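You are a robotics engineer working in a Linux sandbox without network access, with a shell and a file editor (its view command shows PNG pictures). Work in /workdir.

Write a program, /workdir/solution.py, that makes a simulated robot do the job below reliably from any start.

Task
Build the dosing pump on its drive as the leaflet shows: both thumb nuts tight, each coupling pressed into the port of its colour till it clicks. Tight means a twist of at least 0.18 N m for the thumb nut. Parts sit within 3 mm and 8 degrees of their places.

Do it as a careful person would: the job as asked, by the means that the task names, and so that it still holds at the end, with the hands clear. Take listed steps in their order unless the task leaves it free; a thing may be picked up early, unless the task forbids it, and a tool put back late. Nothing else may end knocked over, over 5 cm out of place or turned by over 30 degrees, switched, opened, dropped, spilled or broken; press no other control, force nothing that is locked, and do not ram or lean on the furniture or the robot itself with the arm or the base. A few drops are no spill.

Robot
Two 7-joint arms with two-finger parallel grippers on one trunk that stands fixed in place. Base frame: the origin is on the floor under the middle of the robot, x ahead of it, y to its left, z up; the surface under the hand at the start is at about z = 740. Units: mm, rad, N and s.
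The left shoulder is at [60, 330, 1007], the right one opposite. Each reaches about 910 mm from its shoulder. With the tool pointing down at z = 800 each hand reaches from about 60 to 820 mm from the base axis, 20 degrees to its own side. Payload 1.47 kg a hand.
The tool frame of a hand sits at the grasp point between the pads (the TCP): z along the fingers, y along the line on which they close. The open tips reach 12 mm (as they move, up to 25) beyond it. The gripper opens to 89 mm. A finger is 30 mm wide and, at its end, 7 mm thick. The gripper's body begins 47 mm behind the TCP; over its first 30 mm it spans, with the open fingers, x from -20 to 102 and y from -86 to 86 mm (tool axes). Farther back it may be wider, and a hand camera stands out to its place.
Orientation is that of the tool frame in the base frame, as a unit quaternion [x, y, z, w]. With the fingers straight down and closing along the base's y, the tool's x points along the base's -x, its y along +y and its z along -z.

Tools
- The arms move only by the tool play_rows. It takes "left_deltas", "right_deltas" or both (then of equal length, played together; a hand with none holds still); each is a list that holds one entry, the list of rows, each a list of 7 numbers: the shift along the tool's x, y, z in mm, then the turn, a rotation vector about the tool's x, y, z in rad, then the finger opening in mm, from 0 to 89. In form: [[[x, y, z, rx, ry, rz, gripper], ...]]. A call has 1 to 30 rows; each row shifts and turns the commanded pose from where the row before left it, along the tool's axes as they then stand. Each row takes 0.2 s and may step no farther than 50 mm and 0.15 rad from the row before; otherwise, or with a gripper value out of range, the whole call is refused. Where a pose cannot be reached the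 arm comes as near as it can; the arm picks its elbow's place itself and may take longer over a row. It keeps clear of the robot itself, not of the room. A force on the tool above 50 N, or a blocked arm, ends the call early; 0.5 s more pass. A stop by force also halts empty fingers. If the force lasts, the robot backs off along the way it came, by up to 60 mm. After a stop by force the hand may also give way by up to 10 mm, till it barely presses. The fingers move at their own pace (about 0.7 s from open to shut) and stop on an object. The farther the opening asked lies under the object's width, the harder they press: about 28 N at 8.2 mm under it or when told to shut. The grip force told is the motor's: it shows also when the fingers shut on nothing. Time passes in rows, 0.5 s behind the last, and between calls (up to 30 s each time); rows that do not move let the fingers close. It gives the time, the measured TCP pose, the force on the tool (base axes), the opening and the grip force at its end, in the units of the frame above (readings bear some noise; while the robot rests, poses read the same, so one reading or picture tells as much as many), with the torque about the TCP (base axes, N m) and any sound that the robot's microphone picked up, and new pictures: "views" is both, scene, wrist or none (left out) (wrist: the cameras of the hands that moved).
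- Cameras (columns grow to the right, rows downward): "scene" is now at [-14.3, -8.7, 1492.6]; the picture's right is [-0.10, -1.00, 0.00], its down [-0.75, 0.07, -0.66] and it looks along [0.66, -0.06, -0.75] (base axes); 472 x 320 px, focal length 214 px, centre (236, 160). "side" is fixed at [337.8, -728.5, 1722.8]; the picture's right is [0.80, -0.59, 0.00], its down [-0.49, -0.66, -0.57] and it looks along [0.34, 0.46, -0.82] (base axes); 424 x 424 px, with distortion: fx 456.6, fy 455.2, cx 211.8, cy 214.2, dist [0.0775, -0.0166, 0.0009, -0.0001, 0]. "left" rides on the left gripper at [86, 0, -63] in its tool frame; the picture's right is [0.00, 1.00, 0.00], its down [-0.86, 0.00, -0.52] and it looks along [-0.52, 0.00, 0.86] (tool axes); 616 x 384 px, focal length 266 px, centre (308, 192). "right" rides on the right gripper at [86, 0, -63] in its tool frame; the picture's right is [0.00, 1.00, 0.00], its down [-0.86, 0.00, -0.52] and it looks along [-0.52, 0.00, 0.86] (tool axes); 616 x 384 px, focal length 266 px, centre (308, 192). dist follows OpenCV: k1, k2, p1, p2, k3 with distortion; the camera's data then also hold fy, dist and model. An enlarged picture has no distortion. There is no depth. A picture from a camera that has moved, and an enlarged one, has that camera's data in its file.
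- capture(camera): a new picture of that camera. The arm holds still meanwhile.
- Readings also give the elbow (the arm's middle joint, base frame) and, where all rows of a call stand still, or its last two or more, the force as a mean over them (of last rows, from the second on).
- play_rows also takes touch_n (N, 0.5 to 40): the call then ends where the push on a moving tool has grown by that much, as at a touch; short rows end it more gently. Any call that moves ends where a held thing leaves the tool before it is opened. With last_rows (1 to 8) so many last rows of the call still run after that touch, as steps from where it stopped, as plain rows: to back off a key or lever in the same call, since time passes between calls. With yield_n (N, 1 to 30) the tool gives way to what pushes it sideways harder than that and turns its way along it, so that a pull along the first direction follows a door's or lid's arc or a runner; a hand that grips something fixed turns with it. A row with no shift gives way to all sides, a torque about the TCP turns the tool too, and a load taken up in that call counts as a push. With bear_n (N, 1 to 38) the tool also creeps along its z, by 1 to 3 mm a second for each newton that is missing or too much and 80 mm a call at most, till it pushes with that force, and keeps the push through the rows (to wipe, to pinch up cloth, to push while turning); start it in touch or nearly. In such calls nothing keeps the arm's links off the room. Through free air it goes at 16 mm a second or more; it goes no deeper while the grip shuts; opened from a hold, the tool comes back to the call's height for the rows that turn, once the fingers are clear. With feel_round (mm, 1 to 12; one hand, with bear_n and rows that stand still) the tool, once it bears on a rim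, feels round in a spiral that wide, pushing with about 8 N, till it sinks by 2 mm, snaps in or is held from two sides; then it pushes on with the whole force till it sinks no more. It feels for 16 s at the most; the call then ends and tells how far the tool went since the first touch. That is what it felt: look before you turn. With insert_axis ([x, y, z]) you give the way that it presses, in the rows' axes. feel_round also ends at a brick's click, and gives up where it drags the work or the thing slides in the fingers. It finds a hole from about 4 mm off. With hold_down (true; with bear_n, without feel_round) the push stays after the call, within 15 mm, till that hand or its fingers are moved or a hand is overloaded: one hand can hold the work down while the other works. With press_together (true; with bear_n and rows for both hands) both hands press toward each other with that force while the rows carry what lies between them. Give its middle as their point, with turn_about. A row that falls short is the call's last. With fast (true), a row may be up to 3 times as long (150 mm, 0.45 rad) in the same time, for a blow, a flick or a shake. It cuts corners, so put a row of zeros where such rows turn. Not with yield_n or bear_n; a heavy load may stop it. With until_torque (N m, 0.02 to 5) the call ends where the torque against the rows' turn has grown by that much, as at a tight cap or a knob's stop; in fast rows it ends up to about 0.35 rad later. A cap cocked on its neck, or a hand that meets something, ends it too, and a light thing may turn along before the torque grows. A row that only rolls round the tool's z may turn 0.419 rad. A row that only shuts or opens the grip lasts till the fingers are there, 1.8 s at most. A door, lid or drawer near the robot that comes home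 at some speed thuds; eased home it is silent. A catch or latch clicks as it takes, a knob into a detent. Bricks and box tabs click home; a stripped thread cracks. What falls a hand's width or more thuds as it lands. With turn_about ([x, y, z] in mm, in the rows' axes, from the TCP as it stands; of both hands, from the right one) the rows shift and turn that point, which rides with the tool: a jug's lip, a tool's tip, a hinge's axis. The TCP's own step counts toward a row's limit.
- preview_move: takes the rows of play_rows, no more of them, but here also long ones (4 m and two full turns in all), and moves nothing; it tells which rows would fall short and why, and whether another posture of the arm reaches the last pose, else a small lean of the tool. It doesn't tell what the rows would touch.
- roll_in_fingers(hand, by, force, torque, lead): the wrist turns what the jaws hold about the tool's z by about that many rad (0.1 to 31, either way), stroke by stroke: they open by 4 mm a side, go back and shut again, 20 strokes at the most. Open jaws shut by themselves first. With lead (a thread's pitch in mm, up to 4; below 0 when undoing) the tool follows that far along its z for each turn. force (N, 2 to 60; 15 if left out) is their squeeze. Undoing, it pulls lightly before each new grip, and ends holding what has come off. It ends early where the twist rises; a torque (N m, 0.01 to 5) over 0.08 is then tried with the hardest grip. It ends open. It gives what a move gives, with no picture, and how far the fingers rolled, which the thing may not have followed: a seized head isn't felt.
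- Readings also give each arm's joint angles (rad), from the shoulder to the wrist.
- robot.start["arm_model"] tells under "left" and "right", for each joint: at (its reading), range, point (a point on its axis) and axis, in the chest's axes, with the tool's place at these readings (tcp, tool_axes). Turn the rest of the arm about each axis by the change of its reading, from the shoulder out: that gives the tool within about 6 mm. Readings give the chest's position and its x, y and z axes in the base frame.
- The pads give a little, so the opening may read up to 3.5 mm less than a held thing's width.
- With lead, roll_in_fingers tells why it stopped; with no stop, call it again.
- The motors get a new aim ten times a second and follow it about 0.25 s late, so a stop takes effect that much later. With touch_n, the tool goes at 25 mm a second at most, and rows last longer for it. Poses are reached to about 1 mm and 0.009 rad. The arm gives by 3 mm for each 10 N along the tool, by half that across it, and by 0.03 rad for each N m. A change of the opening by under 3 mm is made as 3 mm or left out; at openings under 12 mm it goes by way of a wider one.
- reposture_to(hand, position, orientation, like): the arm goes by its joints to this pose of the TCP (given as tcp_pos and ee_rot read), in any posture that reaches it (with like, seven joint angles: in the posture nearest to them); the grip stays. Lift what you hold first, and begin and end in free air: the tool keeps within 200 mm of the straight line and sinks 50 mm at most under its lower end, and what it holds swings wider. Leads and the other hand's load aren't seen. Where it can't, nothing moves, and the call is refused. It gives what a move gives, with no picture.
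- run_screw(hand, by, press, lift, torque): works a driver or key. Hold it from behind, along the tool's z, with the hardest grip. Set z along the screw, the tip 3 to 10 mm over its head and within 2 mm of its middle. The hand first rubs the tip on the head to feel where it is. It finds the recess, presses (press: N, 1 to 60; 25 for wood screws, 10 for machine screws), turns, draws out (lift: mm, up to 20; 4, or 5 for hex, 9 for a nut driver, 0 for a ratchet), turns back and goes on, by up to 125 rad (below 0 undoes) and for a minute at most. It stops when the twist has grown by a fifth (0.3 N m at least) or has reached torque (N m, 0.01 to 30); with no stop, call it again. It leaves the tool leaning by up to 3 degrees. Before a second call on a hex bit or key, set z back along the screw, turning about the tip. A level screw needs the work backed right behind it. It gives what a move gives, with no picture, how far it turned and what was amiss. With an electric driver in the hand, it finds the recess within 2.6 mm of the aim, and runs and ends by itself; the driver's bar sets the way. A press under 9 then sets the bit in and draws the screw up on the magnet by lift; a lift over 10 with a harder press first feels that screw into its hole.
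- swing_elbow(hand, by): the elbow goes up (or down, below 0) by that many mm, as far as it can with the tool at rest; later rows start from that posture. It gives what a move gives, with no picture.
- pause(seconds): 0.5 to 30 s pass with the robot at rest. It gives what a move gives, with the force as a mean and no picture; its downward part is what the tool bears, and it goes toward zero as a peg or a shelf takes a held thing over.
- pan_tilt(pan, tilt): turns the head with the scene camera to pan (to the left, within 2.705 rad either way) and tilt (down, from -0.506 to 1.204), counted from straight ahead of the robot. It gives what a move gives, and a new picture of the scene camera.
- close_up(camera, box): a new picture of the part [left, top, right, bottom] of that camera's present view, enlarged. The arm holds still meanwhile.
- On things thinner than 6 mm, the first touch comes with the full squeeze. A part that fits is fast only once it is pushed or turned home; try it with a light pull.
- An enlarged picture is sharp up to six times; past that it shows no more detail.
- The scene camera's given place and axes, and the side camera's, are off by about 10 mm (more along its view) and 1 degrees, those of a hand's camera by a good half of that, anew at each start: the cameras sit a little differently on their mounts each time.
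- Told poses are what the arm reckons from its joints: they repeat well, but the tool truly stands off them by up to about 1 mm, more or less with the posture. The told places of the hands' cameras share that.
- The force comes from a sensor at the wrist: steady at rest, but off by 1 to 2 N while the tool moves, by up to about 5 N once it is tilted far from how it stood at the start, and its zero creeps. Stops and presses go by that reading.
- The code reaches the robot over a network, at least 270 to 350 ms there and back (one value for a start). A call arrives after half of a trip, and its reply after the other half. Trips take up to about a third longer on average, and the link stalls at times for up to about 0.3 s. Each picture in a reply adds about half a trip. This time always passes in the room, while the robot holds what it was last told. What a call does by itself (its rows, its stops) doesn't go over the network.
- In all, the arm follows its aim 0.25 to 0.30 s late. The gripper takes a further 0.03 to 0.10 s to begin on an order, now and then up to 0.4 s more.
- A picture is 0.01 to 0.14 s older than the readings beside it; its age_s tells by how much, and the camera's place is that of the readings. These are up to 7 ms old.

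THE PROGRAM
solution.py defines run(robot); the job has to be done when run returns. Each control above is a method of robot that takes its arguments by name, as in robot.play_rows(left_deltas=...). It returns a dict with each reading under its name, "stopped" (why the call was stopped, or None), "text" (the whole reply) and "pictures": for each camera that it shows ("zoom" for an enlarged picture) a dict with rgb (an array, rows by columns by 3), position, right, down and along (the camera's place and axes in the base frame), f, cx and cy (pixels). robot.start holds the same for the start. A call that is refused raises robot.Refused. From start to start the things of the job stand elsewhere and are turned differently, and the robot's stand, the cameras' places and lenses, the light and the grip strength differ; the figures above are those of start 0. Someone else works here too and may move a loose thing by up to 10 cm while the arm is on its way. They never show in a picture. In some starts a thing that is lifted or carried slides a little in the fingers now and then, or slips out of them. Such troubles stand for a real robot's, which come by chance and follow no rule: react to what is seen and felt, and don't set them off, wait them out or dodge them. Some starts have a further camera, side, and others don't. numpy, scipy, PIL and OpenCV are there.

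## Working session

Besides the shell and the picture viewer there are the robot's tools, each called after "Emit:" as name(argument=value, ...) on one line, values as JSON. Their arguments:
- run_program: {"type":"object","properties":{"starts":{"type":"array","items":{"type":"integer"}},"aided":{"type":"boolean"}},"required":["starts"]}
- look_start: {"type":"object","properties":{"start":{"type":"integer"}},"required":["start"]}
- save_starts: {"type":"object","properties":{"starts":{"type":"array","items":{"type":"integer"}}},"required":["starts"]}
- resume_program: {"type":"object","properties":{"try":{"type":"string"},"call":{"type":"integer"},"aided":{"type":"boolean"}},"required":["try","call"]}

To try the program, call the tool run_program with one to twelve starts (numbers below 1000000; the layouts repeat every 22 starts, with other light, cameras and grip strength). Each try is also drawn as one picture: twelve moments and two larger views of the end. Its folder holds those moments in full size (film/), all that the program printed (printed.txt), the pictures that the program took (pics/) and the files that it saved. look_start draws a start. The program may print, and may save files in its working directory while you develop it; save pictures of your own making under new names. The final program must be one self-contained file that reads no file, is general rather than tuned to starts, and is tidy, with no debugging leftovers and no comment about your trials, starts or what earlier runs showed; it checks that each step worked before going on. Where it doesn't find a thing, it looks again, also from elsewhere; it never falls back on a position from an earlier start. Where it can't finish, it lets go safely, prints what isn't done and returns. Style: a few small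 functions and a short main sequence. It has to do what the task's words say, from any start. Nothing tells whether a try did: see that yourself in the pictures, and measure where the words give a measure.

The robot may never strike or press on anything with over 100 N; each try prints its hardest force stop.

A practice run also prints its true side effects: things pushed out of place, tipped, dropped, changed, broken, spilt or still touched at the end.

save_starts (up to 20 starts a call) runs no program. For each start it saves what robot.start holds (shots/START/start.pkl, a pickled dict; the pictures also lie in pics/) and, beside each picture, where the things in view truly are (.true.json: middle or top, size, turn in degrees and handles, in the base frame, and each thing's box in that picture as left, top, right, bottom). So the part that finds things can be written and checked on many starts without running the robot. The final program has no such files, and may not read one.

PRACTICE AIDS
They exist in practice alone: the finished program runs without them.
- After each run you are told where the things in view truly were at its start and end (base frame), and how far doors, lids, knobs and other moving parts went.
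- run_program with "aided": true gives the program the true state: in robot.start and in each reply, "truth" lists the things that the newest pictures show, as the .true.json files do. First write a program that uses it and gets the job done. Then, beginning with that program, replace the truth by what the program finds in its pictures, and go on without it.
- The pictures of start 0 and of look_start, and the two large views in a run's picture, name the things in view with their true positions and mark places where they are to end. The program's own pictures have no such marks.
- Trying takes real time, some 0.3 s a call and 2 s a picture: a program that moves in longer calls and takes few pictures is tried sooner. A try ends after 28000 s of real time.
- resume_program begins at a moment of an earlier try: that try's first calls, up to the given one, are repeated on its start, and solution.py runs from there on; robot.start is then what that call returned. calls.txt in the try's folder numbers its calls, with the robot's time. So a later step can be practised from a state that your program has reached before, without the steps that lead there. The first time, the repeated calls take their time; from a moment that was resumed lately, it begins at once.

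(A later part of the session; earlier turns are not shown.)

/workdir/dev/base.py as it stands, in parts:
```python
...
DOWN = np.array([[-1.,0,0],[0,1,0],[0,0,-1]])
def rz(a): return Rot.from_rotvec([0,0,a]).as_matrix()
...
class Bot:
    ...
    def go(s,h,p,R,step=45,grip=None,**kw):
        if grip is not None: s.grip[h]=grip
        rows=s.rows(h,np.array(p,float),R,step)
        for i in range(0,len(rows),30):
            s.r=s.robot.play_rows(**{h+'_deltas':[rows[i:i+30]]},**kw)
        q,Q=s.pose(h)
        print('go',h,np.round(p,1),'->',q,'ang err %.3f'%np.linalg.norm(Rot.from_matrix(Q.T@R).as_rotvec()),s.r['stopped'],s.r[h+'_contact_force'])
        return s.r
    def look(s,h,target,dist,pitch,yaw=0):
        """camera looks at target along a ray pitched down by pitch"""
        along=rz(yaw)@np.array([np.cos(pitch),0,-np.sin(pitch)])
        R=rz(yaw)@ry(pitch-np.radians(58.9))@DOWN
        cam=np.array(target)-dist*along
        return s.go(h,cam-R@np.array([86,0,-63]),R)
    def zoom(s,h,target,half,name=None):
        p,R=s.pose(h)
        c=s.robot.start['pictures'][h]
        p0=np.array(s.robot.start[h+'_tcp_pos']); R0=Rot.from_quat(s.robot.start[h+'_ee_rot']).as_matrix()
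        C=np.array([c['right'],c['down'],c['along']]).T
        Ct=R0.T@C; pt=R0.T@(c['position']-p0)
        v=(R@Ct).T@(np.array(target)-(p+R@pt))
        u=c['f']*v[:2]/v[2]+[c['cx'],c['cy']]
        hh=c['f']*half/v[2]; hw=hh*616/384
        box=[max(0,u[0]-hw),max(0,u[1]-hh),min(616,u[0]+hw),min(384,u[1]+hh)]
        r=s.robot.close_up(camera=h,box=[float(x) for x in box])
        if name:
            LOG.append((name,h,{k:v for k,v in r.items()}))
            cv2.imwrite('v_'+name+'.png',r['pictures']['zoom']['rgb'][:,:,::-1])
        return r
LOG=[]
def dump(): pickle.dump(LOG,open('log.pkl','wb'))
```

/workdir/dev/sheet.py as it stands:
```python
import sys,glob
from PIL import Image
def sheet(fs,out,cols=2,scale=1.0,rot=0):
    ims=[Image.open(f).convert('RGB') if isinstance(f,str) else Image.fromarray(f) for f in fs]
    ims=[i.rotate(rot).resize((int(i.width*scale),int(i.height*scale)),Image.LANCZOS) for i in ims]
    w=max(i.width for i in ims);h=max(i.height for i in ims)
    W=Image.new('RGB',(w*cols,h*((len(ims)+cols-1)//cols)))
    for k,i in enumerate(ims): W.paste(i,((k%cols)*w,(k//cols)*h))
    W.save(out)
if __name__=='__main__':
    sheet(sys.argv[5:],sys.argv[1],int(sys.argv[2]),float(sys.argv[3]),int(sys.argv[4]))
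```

View /tmp/a.png

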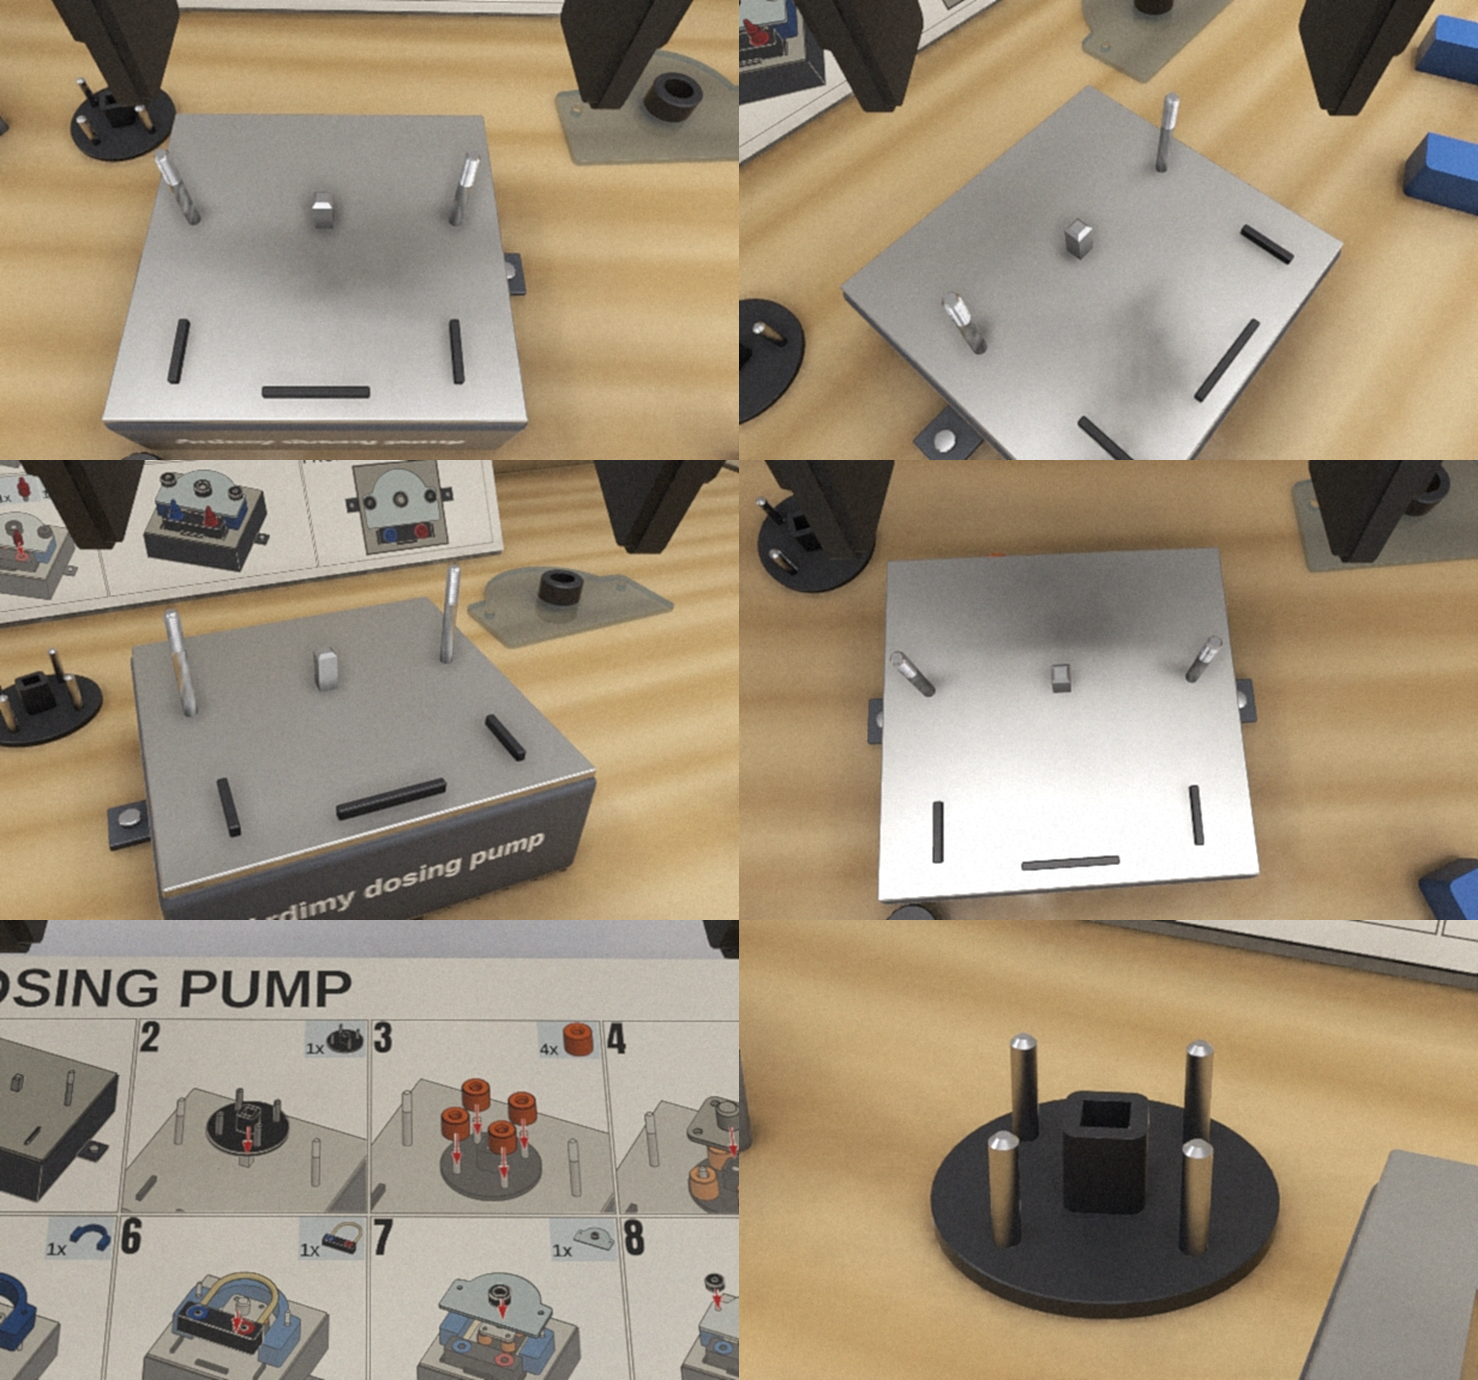

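View /tmp/b.png

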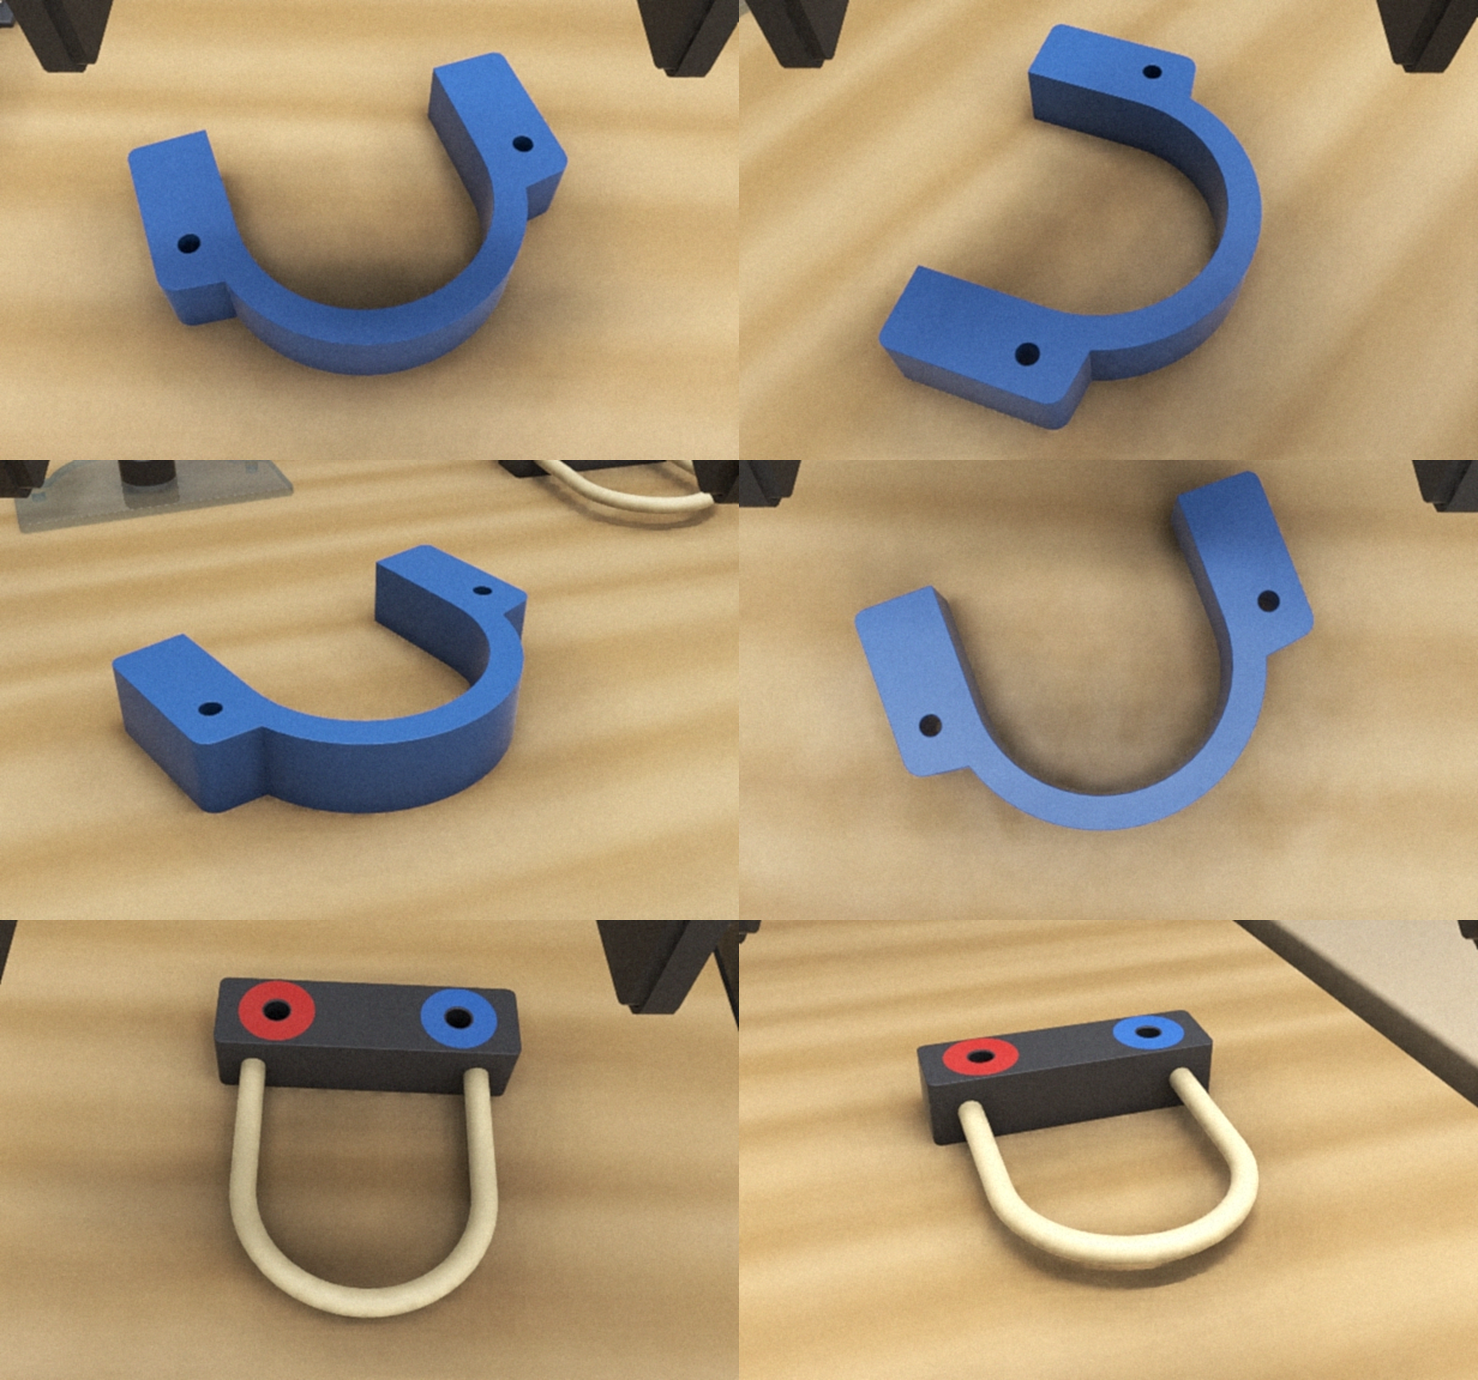

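View /tmp/c.png

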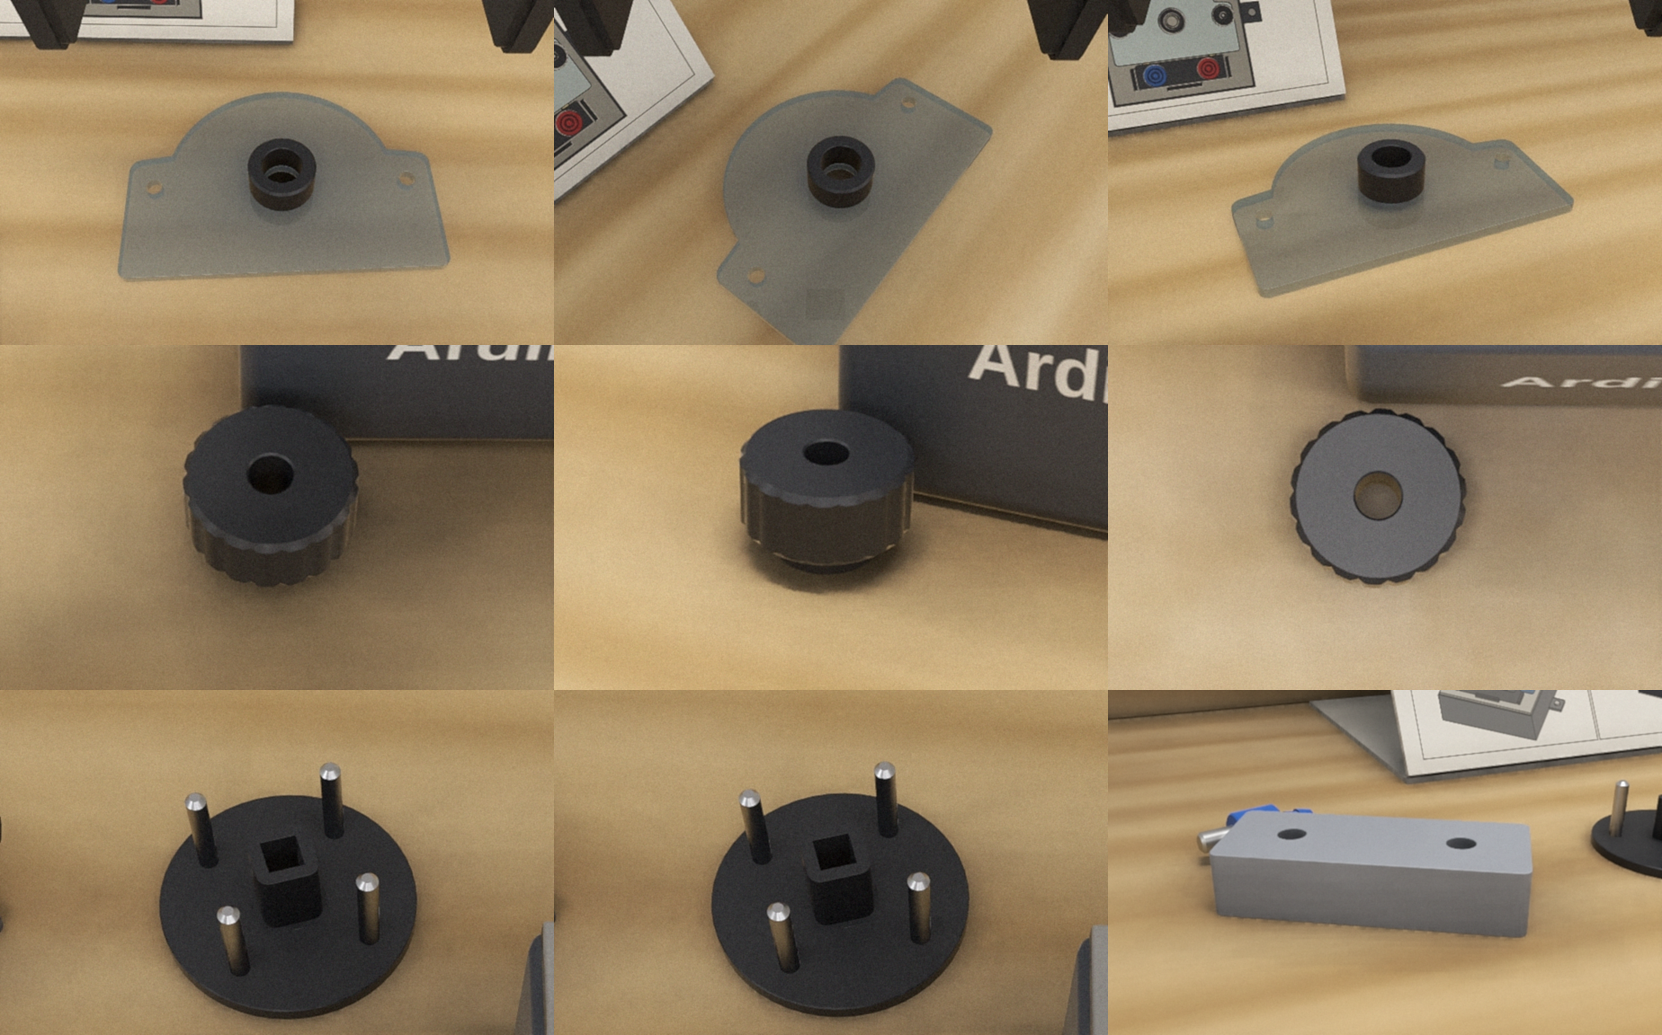

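View /tmp/d.png

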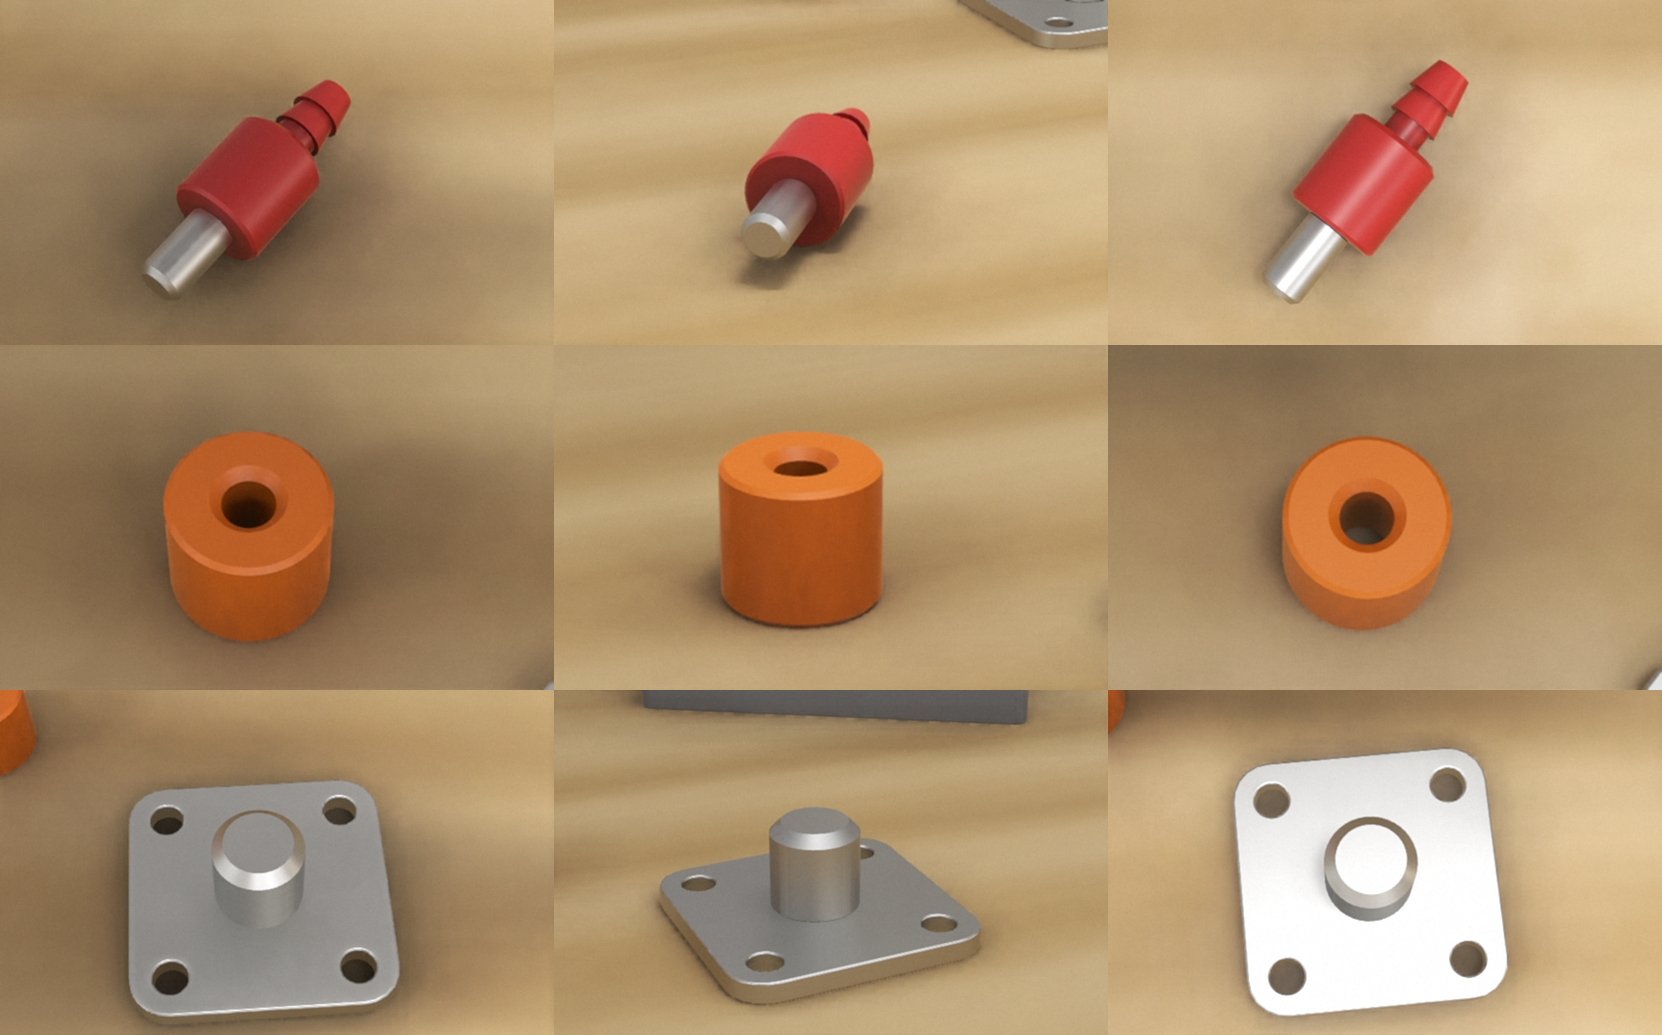

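```bash
cd /workdir; python3 - <<'EOF'
import pickle, numpy as np
from scipy.spatial.transform import Rotation as Rot
for s in range(0,40,2):
    d=pickle.load(open(f'shots/{s}/start.pkl','rb'))
    out=[]
    for h in ('left','right'):
        c=d['pictures'][h]; R=Rot.from_quat(d[h+'_ee_rot']).as_matrix()
        out.append((np.round(R.T@(c['position']-d[h+'_tcp_pos']),1).tolist(),np.round(R.T@c['along'],3).tolist(),c['f'],c['cx'],c['cy'],c['rgb'].shape[:2],c.get('dist')))
    c=d['pictures']['scene']
    print(s,out[0],out[1][2:],c['f'],c.get('dist'), d['arm_model']['left']['point'][0], d['arm_model']['right']['point'][0])
EOF
cat dev/base.py > solution.py; cat >> solution.py <<'EOF'
def run(robot):
    b=Bot(robot)
    d=np.radians
    def keep(name,h,r):
        LOG.append((name,h,dict(r)))
    # the right hand's fingers, seen by its own camera and by the left one
    b.go('left',[350,350,1000],DOWN,grip=89)
    b.go('right',[400,-30,950],rz(d(0))@DOWN,grip=89)
    for g in (89,70,50,30,15,0):
        b.grip['right']=g
        b.r=robot.play_rows(right_deltas=[[[0,0,0,0,0,0,g]]*3])
        r=robot.close_up(camera='right',box=[0,0,616,384]); keep(f'own{g}','right',r)
        r=robot.close_up(camera='right',box=[158,197,458,384]); keep(f'ownz{g}','right',r)
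        print(g,r['right_width'])
    b.look('left',[400,-30,970],330,d(10),d(-90))
    for yaw in (0,90):
        b.go('right',[400,-30,950],rz(d(yaw))@DOWN,grip=0)
        for g in (0,30,60,89):
            b.grip['right']=g
            b.r=robot.play_rows(right_deltas=[[[0,0,0,0,0,0,g]]*3])
            b.zoom('left',[400,-30,990],110,f'hand{yaw}_{g}')
        r=robot.close_up(camera='left',box=[0,0,616,384]); keep(f'handwide{yaw}','left',r)
    b.go('left',[350,350,1000],DOWN,grip=89)
    b.go('right',[400,-200,900],DOWN,grip=89)
    # tip extension by touching the table
    for g in (89,70,50,30,15,0):
        b.go('right',[400,-200,785],DOWN,grip=g)
        b.r=robot.play_rows(right_deltas=[[[0,0,0,0,0,0,g]]*3])
        b.r=robot.play_rows(right_deltas=[[[0,0,1.5,0,0,0,g]]*28],touch_n=2)
        print('touch',g,b.r['t'],b.r['right_width'],b.r['right_tcp_pos'],b.r['right_contact_force'],b.r['stopped'])
        b.r=robot.pause(seconds=0.5)
        print('   ',b.r['right_tcp_pos'],b.r['right_contact_force'])
    print(b.r['text'])
    b.go('right',[450,-200,850],DOWN,grip=89)
    # small steps
    for st in ([0,0,0],[0,0,0],[.3,0,0],[.3,0,0],[.3,0,0],[-.3,0,0],[-.3,0,0],[0,.3,0],[0,.3,0],[0,-.3,0],[0,-.3,0],[1,0,0],[-1,0,0],[0,1,0],[0,-1,0],[0,0,1],[0,0,-1],[0,20,0],[0,0,0],[0,0,0],[0,-20,0],[0,0,0],[0,0,0],[0,0,20],[0,0,0],[0,0,-20],[0,0,0]):
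        b.r=robot.play_rows(right_deltas=[[st+[0,0,0,89]]])
        print(st,b.r['t'],b.r['right_tcp_pos'],b.r['right_ee_rot'])
    print(robot.preview_move(right_deltas=[[[-400,0,0,0,0,0,89]]]))
    print(robot.preview_move(right_deltas=[[[-100,0,0,0,0,3,89]]]))
    dump()
EOF
```

```text
0 ([87.1, 1.6, -63.5], [-0.516, -0.0, 0.856], 265.6, 308.0, 192.0, (384, 616), None) (265.6, 308.0, 192.0, (384, 616), None) 214.2 None [60.0, 330.0, 0.0] [60.0, -330.0, 0.0]
2 ([86.9, 1.4, -63.6], [-0.517, -0.001, 0.856], 265.6, 308.0, 192.0, (384, 616), None) (265.6, 308.0, 192.0, (384, 616), None) 210.6 None [60.0, 330.0, 0.0] [60.0, -330.0, 0.0]
4 ([87.1, 1.4, -63.7], [-0.516, 0.001, 0.856], 265.6, 308.0, 192.0, (384, 616), None) (265.6, 308.0, 192.0, (384, 616), None) 225.2 None [60.0, 330.0, 0.0] [60.0, -330.0, 0.0]
6 ([86.8, 1.6, -63.7], [-0.517, 0.002, 0.856], 265.6, 308.0, 192.0, (384, 616), None) (265.6, 308.0, 192.0, (384, 616), None) 189.3 None [60.0, 330.0, 0.0] [60.0, -330.0, 0.0]
8 ([87.0, 1.5, -63.6], [-0.518, 0.002, 0.855], 265.6, 308.0, 192.0, (384, 616), None) (265.6, 308.0, 192.0, (384, 616), None) 228.3 None [60.0, 330.0, 0.0] [60.0, -330.0, 0.0]
10 ([87.1, 1.3, -63.5], [-0.516, 0.001, 0.857], 265.6, 308.0, 192.0, (384, 616), None) (265.6, 308.0, 192.0, (384, 616), None) 191.2 None [60.0, 330.0, 0.0] [60.0, -330.0, 0.0]
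12 ([87.0, 1.5, -63.7], [-0.516, -0.001, 0.857], 265.6, 308.0, 192.0, (384, 616), None) (265.6, 308.0, 192.0, (384, 616), None) 190.2 None [60.0, 330.0, 0.0] [60.0, -330.0, 0.0]
14 ([87.5, 1.2, -63.2], [-0.519, 0.001, 0.855], 265.6, 308.0, 192.0, (384, 616), None) (265.6, 308.0, 192.0, (384, 616), None) 196.0 None [60.0, 330.0, 0.0] [60.0, -330.0, 0.0]
16 ([87.0, 1.1, -63.2], [-0.517, 0.0, 0.856], 265.6, 308.0, 192.0, (384, 616), None) (265.6, 308.0, 192.0, (384, 616), None) 189.1 None [60.0, 330.0, 0.0] [60.0, -330.0, 0.0]
18 ([86.9, 1.5, -63.9], [-0.516, 0.001, 0.857], 265.6, 308.0, 192.0, (384, 616), None) (265.6, 308.0, 192.0, (384, 616), None) 233.9 None [60.0, 330.0, 0.0] [60.0, -330.0, 0.0]
20 ([86.7, 1.7, -63.3], [-0.515, -0.001, 0.857], 265.6, 308.0, 192.0, (384, 616), None) (265.6, 308.0, 192.0, (384, 616), None) 185.8 None [60.0, 330.0, 0.0] [60.0, -330.0, 0.0]
22 ([88.3, 1.1, -62.8], [-0.517, 0.001, 0.856], 265.6, 308.0, 192.0, (384, 616), None) (265.6, 308.0, 192.0, (384, 616), None) 225.4 None [60.0, 330.0, 0.0] [60.0, -330.0, 0.0]
24 ([87.0, 1.2, -63.5], [-0.517, 0.001, 0.856], 265.6, 308.0, 192.0, (384, 616), None) (265.6, 308.0, 192.0, (384, 616), None) 236.7 None [60.0, 330.0, 0.0] [60.0, -330.0, 0.0]
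26 ([87.3, 1.7, -63.5], [-0.516, -0.001, 0.857], 265.6, 308.0, 192.0, (384, 616), None) (265.6, 308.0, 192.0, (384, 616), None) 213.9 None [60.0, 330.0, 0.0] [60.0, -330.0, 0.0]
28 ([87.3, 1.4, -63.7], [-0.518, -0.001, 0.855], 265.6, 308.0, 192.0, (384, 616), None) (265.6, 308.0, 192.0, (384, 616), None) 197.3 None [60.0, 330.0, 0.0] [60.0, -330.0, 0.0]
30 ([86.7, 1.4, -63.6], [-0.517, 0.0, 0.856], 265.6, 308.0, 192.0, (384, 616), None) (265.6, 308.0, 192.0, (384, 616), None) 214.5 None [60.0, 330.0, 0.0] [60.0, -330.0, 0.0]
32 ([86.8, 1.3, -63.8], [-0.518, -0.001, 0.855], 265.6, 308.0, 192.0, (384, 616), None) (265.6, 308.0, 192.0, (384, 616), None) 242.1 None [60.0, 330.0, 0.0] [60.0, -330.0, 0.0]
34 ([87.0, 1.5, -63.6], [-0.518, 0.001, 0.856], 265.6, 308.0, 192.0, (384, 616), None) (265.6, 308.0, 192.0, (384, 616), None) 243.7 None [60.0, 330.0, 0.0] [60.0, -330.0, 0.0]
36 ([87.1, 1.4, -63.7], [-0.517, -0.001, 0.856], 265.6, 308.0, 192.0, (384, 616), None) (265.6, 308.0, 192.0, (384, 616), None) 178.6 None [60.0, 330.0, 0.0] [60.0, -330.0, 0.0]
38 ([86.7, 1.6, -63.5], [-0.515, 0.001, 0.857], 265.6, 308.0, 192.0, (384, 616), None) (265.6, 308.0, 192.0, (384, 616), None) 183.1 None [60.0, 330.0, 0.0] [60.0, -330.0, 0.0]
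```

Emit:
run_program(starts=[0], aided=true)

```text
start 0: the program crashed; ended at 6 s after 5 calls; force stops 0; side effects: none; picture: runs/006_start0/film.png
truly, at the start (base frame, mm): pump rotor middle [767.0, -26.0, 753.0], turned 16.0 degrees; pump roller middle [493.0, -6.0, 748.0], turned -146.0 degrees; pump roller middle [762.0, 278.0, 748.0], turned 8.0 degrees; pump roller middle [684.0, 204.0, 748.0], turned -94.0 degrees; rotor plate middle [647.0, 151.0, 750.0], turned -177.0 degrees; pump housing middle [541.0, -414.0, 753.0], turned 110.0 degrees; tube cassette middle [692.0, -618.0, 752.0], turned 88.0 degrees; pump cover middle [785.0, -371.0, 750.0], turned -88.0 degrees; thumb nut middle [556.0, -85.0, 749.0], turned 77.0 degrees; thumb nut middle [550.0, 7.0, 749.0], turned -37.0 degrees; inlet coupling middle [824.0, 126.0, 748.0], turned -76.0 degrees; outlet coupling middle [564.0, 249.0, 748.0], turned -39.0 degrees; coupling holder middle [769.0, 97.0, 751.0], turned -120.0 degrees
truly, at the end (base frame, mm): pump rotor middle [767.0, -26.0, 753.0], turned 16.0 degrees; pump roller middle [493.0, -6.0, 748.0], turned -146.0 degrees; pump roller middle [762.0, 278.0, 748.0], turned 8.0 degrees; pump roller middle [684.0, 204.0, 748.0], turned -94.0 degrees; rotor plate middle [647.0, 151.0, 750.0], turned -177.0 degrees; pump housing middle [541.0, -414.0, 753.0], turned 110.0 degrees; tube cassette middle [692.0, -618.0, 752.0], turned 88.0 degrees; pump cover middle [785.0, -371.0, 750.0], turned -88.0 degrees; thumb nut middle [556.0, -85.0, 749.0], turned 77.0 degrees; thumb nut middle [550.0, 7.0, 749.0], turned -37.0 degrees; inlet coupling middle [824.0, 126.0, 748.0], turned -76.0 degrees; outlet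 coupling middle [564.0, 249.0, 748.0], turned -39.0 degrees; coupling holder middle [769.0, 97.0, 751.0], turned -120.0 degrees
go left [ 350  350 1000] -> [349.6 349.7 999.8] ang err 0.002 None [0.1, -0.4, 0.2]
go right [400 -30 950] -> [400.3 -30.  949.5] ang err 0.006 None [0.1, -0.3, 0.0]
Traceback (most recent call last):
  File "solution.py", line 65, in run
    print(g,r['right_width'])
            ~^^^^^^^^^^^^^^^
KeyError: 'right_width'
```

```bash
cd /workdir; sed -i "s/LOG.append((name,h,{k:v for k,v in r.items()}))/LOG.append((name,h,{**s.r,**r}))/" dev/base.py solution.py; sed -i "s/LOG.append((name,h,dict(r)))/LOG.append((name,h,{**b.r,**r}))/; s/print(g,r\['right_width'\])/print(g,b.r['right_width'],r.keys(),r['text'])/" solution.py; grep -n "LOG.append" solution.py
```

```text
47:            LOG.append((name,h,{**s.r,**r}))
56:        LOG.append((name,h,{**b.r,**r}))
```

Emit:
run_program(starts=[0], aided=true)

```text
start 0: the program ran to its end; ended at 138 s after 97 calls; force stops 0; side effects: none; picture: runs/007_start0/film.png
truly, at the start (base frame, mm): pump rotor middle [767.0, -26.0, 753.0], turned 16.0 degrees; pump roller middle [493.0, -6.0, 748.0], turned -146.0 degrees; pump roller middle [762.0, 278.0, 748.0], turned 8.0 degrees; pump roller middle [684.0, 204.0, 748.0], turned -94.0 degrees; rotor plate middle [647.0, 151.0, 750.0], turned -177.0 degrees; pump housing middle [541.0, -414.0, 753.0], turned 110.0 degrees; tube cassette middle [692.0, -618.0, 752.0], turned 88.0 degrees; pump cover middle [785.0, -371.0, 750.0], turned -88.0 degrees; thumb nut middle [556.0, -85.0, 749.0], turned 77.0 degrees; thumb nut middle [550.0, 7.0, 749.0], turned -37.0 degrees; inlet coupling middle [824.0, 126.0,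 748.0], turned -76.0 degrees; outlet coupling middle [564.0, 249.0, 748.0], turned -39.0 degrees; coupling holder middle [769.0, 97.0, 751.0], turned -120.0 degrees
truly, at the end (base frame, mm): pump rotor middle [767.0, -26.0, 753.0], turned 16.0 degrees; pump roller middle [493.0, -6.0, 748.0], turned -146.0 degrees; pump roller middle [762.0, 278.0, 748.0], turned 8.0 degrees; pump roller middle [684.0, 204.0, 748.0], turned -94.0 degrees; rotor plate middle [647.0, 151.0, 750.0], turned -177.0 degrees; pump housing middle [541.0, -414.0, 753.0], turned 110.0 degrees; tube cassette middle [692.0, -618.0, 752.0], turned 88.0 degrees; pump cover middle [785.0, -371.0, 750.0], turned -88.0 degrees; thumb nut middle [556.0, -85.0, 749.0], turned 77.0 degrees; thumb nut middle [550.0, 7.0, 749.0], turned -37.0 degrees; inlet coupling middle [824.0, 126.0, 748.0], turned -76.0 degrees; outlet coupling middle [564.0, 249.0, 748.0], turned -39.0 degrees; coupling holder middle [769.0, 97.0, 751.0], turned -120.0 degrees
, 749.0], 'size': [26.0, 26.0, 17.0], 'yaw': -37.0, 'tilt': 0, 'foot_top_z': [740.0, 757.0]}, {'name': 'inlet coupling', 'centre': [824.0, 126.0, 748.0], 'size': [17.0, 17.0, 47.0], 'yaw': -76.0, 'tilt': 90, 'foot_top_z': [740.0, 757.0]}, {'name': 'outlet coupling', 'centre': [564.0, 249.0, 748.0], 'size': [17.0, 17.0, 47.0], 'yaw': -39.0, 'tilt': 90, 'foot_top_z': [740.0, 757.0]}, {'name': 'coupling holder', 'centre': [769.0, 97.0, 751.0], 'size': [100.0, 40.0, 22.0], 'yaw': -120.0, 'tilt': 0, 'foot_top_z': [740.0, 762.0]}], 'pictures': {}}
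{'stopped': None, 'text': 'every row is in reach', 'every row is in reach': '', 'truth': [{'name': 'pump rotor', 'centre': [767.0, -26.0, 753.0], 'size': [64.0, 64.0, 26.0], 'yaw': 16.0, 'tilt': 0, 'foot_top_z': [740.0, 766.0]}, {'name': 'pump roller', 'centre': [493.0, -6.0, 748.0], 'size': [18.0, 18.0, 16.0], 'yaw': -146.0, 'tilt': 0, 'foot_top_z': [740.0, 756.0]}, {'name': 'pump roller', 'centre': [762.0, 278.0, 748.0], 'size': [18.0, 18.0, 16.0], 'yaw': 8.0, 'tilt': 0, 'foot_top_z': [740.0, 756.0]}, {'name': 'pump roller', 'centre': [684.0, 204.0, 748.0], 'size': [18.0, 18.0, 16.0], 'yaw': -94.0, 'tilt': 0, 'foot_top_z': [740.0, 756.0]}, {'name': 'rotor plate', 'centre': [647.0, 151.0, 750.0], 'size': [43.0, 43.0, 20.0], 'yaw': -177.0, 'tilt': 0, 'foot_top_z': [740.0, 760.0]}, {'name': 'pump housing', 'centre': [541.0, -414.0, 753.0], 'size': [140.0, 96.0, 27.0], 'yaw': 110.0, 'tilt': 0, 'foot_top_z': [740.0, 767.0]}, {'name': 'tube cassette', 'centre': [692.0, -618.0, 752.0], 'size': [100.0, 116.0, 24.0], 'yaw': 88.0, 'tilt': 0, 'foot_top_z': [740.0, 764.0]}, {'name': 'pump cover', 'centre': [785.0, -371.0, 750.0], 'size': [140.0, 96.0, 20.0], 'yaw': -88.0, 'tilt': 0, 'foot_top_z': [740.0, 760.0]}, {'name': 'thumb nut', 'centre': [556.0, -85.0, 749.0], 'size': [26.0, 26.0, 17.0], 'yaw': 77.0, 'tilt': 0, 'foot_top_z': [740.0, 757.0]}, {'name': 'thumb nut', 'centre': [550.0, 7.0, 749.0], 'size': [26.0, 26.0, 17.0], 'yaw': -37.0, 'tilt': 0, 'foot_top_z': [740.0, 757.0]}, {'name': 'inlet coupling', 'centre': [824.0, 126.0, 748.0], 'size': [17.0, 17.0, 47.0], 'yaw': -76.0, 'tilt': 90, 'foot_top_z': [740.0, 757.0]}, {'name': 'outlet coupling', 'centre': [564.0, 249.0, 748.0], 'size': [17.0, 17.0, 47.0], 'yaw': -39.0, 'tilt': 90, 'foot_top_z': [740.0, 757.0]}, {'name': 'coupling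 holder', 'centre': [769.0, 97.0, 751.0], 'size': [100.0, 40.0, 22.0], 'yaw': -120.0, 'tilt': 0, 'foot_top_z': [740.0, 762.0]}], 'pictures': {}}
```

```bash
cd /workdir; R=runs/007_start0; cut -c1-330 $R/printed.txt | tail -n +3 | grep -v "^go "; python3 dev/sheet.py /tmp/a.png 3 0.9 180 $R/v_hand0_{0,30,60,89}.png $R/v_hand90_{0,30,60,89}.png; python3 - <<'EOF'
import pickle,sys
sys.path.insert(0,'dev')
from sheet import sheet
L=pickle.load(open('runs/007_start0/log.pkl','rb'))
D={n:r for n,h,r in L}
sheet([D[n]['pictures']['zoom']['rgb'] for n in ('own89','own50','own15','ownz89','ownz50','ownz15','ownz0','handwide0','handwide90')],'/tmp/b.png',3,0.9)
EOF
```

```text
89 88.8 dict_keys(['stopped', 'text', '2.05 times; it has an f, cx and cy of its own', 'truth', 'pictures']) 2.05 times; it has an f, cx and cy of its own
70 70.0 dict_keys(['stopped', 'text', '2.05 times; it has an f, cx and cy of its own', 'truth', 'pictures']) 2.05 times; it has an f, cx and cy of its own
50 50.0 dict_keys(['stopped', 'text', '2.05 times; it has an f, cx and cy of its own', 'truth', 'pictures']) 2.05 times; it has an f, cx and cy of its own
30 30.0 dict_keys(['stopped', 'text', '2.05 times; it has an f, cx and cy of its own', 'truth', 'pictures']) 2.05 times; it has an f, cx and cy of its own
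15 14.8 dict_keys(['stopped', 'text', '2.05 times; it has an f, cx and cy of its own', 'truth', 'pictures']) 2.05 times; it has an f, cx and cy of its own
0 0.0 dict_keys(['stopped', 'text', '2.05 times; it has an f, cx and cy of its own', 'truth', 'pictures']) 2.05 times; it has an f, cx and cy of its own
touch 89 60.9 88.8 [399.3, -200.9, 752.5] [-0.1, -0.2, 0.2] stopped in row 24 (right hand): the force on the tool changed by as much as was asked; the commanded pose now lies on the row's line, as far along as the tool got
    [399.5, -200.9, 752.5] [0.0, -0.2, 0.2]
touch 70 70.1 70.0 [399.3, -199.1, 758.7] [0.6, -0.1, 0.3] stopped in row 19 (right hand): the force on the tool changed by as much as was asked; the commanded pose now lies on the row's line, as far along as the tool got
    [399.3, -199.1, 758.7] [-0.1, 0.2, 0.1]
touch 50 78.4 50.0 [400.4, -200.2, 763.0] [0.2, -0.2, 0.0] stopped in row 17 (right hand): the force on the tool changed by as much as was asked; the commanded pose now lies on the row's line, as far along as the tool got
    [400.4, -200.2, 763.0] [0.2, -0.1, 0.1]
touch 30 86.9 30.0 [400.3, -200.1, 765.1] [0.1, 0.0, 0.3] stopped in row 15 (right hand): the force on the tool changed by as much as was asked; the commanded pose now lies on the row's line, as far along as the tool got
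    [400.2, -200.2, 765.1] [-0.2, -0.1, -0.1]
touch 15 95.4 14.8 [399.9, -199.9, 765.4] [0.0, 0.0, 0.2] stopped in row 15 (right hand): the force on the tool changed by as much as was asked; the commanded pose now lies on the row's line, as far along as the tool got
    [399.9, -200.0, 765.4] [0.3, -0.1, 0.2]
touch 0 104.0 0.0 [399.8, -199.7, 764.4] [0.0, -0.3, 0.3] stopped in row 16 (right hand): the force on the tool changed by as much as was asked; the commanded pose now lies on the row's line, as far along as the tool got
    [400.0, -199.8, 764.4] [0.2, -0.1, 0.2]
t: 105.4
left_tcp_pos: [350.2, 350.4, 1000.1]
left_ee_rot: [0.001, 1.0, -0.001, 0.0]
left_contact_force: [0.0, -0.1, 0.0]
left_mean force: [-0.05, -0.26, -0.03]
left_ft_torque: [0.02, -0.01, 0.0]
left_width: 88.8
left_grip_force: 0.0
left_joint angles: [1.473, -1.426, -0.831, 2.407, -0.89, 1.916, -2.224]
left_elbow: [70.9, 616.9, 1083.9]
right_tcp_pos: [400.0, -199.8, 764.4]
right_ee_rot: [-0.002, 1.0, 0.001, -0.003]
right_contact_force: [0.2, -0.1, 0.2]
right_mean force: [0.15, -0.09, 0.22]
right_ft_torque: [0.01, 0.02, 0.0]
right_width: 0.0
right_grip_force: 22.5
right_joint angles: [1.946, -1.658, -1.539, 2.501, -1.593, 1.658, -1.841]
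right_elbow: [216.1, -582.1, 983.1]
chest position: [-0.0, -0.0, 1007.0]
chest axes: [[1.0, 0.0, 0.0], [0.0, 1.0, 0.0], [0.0, 0.0, 1.0]]
head pan, tilt: [-0.098, 0.85]
[0, 0, 0] 108.1 [449.4, -200.2, 850.2] [0.003, 1.0, 0.001, 0.003]
[0, 0, 0] 109.2 [449.4, -200.2, 850.2] [0.003, 1.0, 0.001, 0.003]
[0.3, 0, 0] 110.3 [449.4, -200.2, 850.2] [0.003, 1.0, 0.001, 0.003]
[0.3, 0, 0] 111.4 [449.4, -200.2, 850.2] [0.003, 1.0, 0.001, 0.003]
[0.3, 0, 0] 112.5 [448.4, -200.0, 850.4] [0.003, 1.0, 0.001, 0.003]
[-0.3, 0, 0] 113.6 [448.5, -200.0, 850.4] [0.003, 1.0, 0.001, 0.003]
[-0.3, 0, 0] 114.7 [449.6, -200.3, 850.4] [0.003, 1.0, 0.001, 0.003]
[0, 0.3, 0] 115.8 [449.5, -200.3, 850.4] [0.003, 1.0, 0.001, 0.003]
[0, 0.3, 0] 116.9 [449.5, -200.3, 850.4] [0.003, 1.0, 0.001, 0.003]
[0, -0.3, 0] 118.0 [449.5, -200.3, 850.4] [0.003, 1.0, 0.001, 0.003]
[0, -0.3, 0] 119.1 [449.5, -200.3, 850.4] [0.003, 1.0, 0.001, 0.003]
[1, 0, 0] 120.2 [448.5, -200.2, 850.4] [0.003, 1.0, 0.001, 0.003]
[-1, 0, 0] 121.3 [449.6, -200.3, 850.5] [0.003, 1.0, 0.001, 0.003]
[0, 1, 0] 122.4 [449.5, -199.0, 850.5] [0.003, 1.0, 0.001, 0.003]
[0, -1, 0] 123.6 [449.6, -200.4, 850.4] [0.003, 1.0, 0.001, 0.003]
[0, 0, 1] 124.7 [449.6, -200.3, 849.5] [0.003, 1.0, 0.001, 0.003]
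[0, 0, -1] 125.8 [449.3, -200.3, 850.5] [0.003, 1.0, 0.001, 0.003]
[0, 20, 0] 126.8 [449.0, -180.7, 850.3] [0.004, 1.0, 0.0, 0.002]
[0, 0, 0] 128.0 [448.8, -180.5, 850.3] [0.003, 1.0, 0.001, 0.003]
[0, 0, 0] 129.1 [448.8, -180.6, 850.3] [0.003, 1.0, 0.001, 0.003]
[0, -20, 0] 130.2 [449.2, -200.6, 850.1] [0.002, 1.0, 0.002, 0.003]
[0, 0, 0] 131.4 [449.2, -200.6, 850.2] [0.003, 1.0, 0.001, 0.003]
[0, 0, 0] 132.5 [449.2, -200.6, 850.2] [0.003, 1.0, 0.001, 0.003]
[0, 0, 20] 133.7 [449.2, -200.3, 829.7] [0.003, 1.0, 0.001, 0.002]
[0, 0, 0] 134.8 [449.3, -200.4, 830.0] [0.003, 1.0, 0.001, 0.003]
[0, 0, -20] 135.8 [449.0, -200.3, 850.2] [0.003, 1.0, 0.001, 0.003]
[0, 0, 0] 136.9 [449.2, -200.1, 850.1] [0.003, 1.0, 0.001, 0.003]
{'stopped': None, 'text': 'right hand would fall short: row 1 (row 1: joint 1 at its end (1 is at the shoulder); short by 84.0 mm and 0.0 rad; no clear posture reaches the last pose from here)', 'right hand would fall short': 'row 1 (row 1: joint 1 at its end (1 is at the shoulder); short by 84.0 mm and 0.0 rad; no clear posture
{'stopped': None, 'text': 'every row is in reach', 'every row is in reach': '', 'truth': [{'name': 'pump rotor', 'centre': [767.0, -26.0, 753.0], 'size': [64.0, 64.0, 26.0], 'yaw': 16.0, 'tilt': 0, 'foot_top_z': [740.0, 766.0]}, {'name': 'pump roller', 'centre': [493.0, -6.0, 748.0], 'size': [18.0, 18.0, 16.0], 'yaw': -146.0, 't
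```

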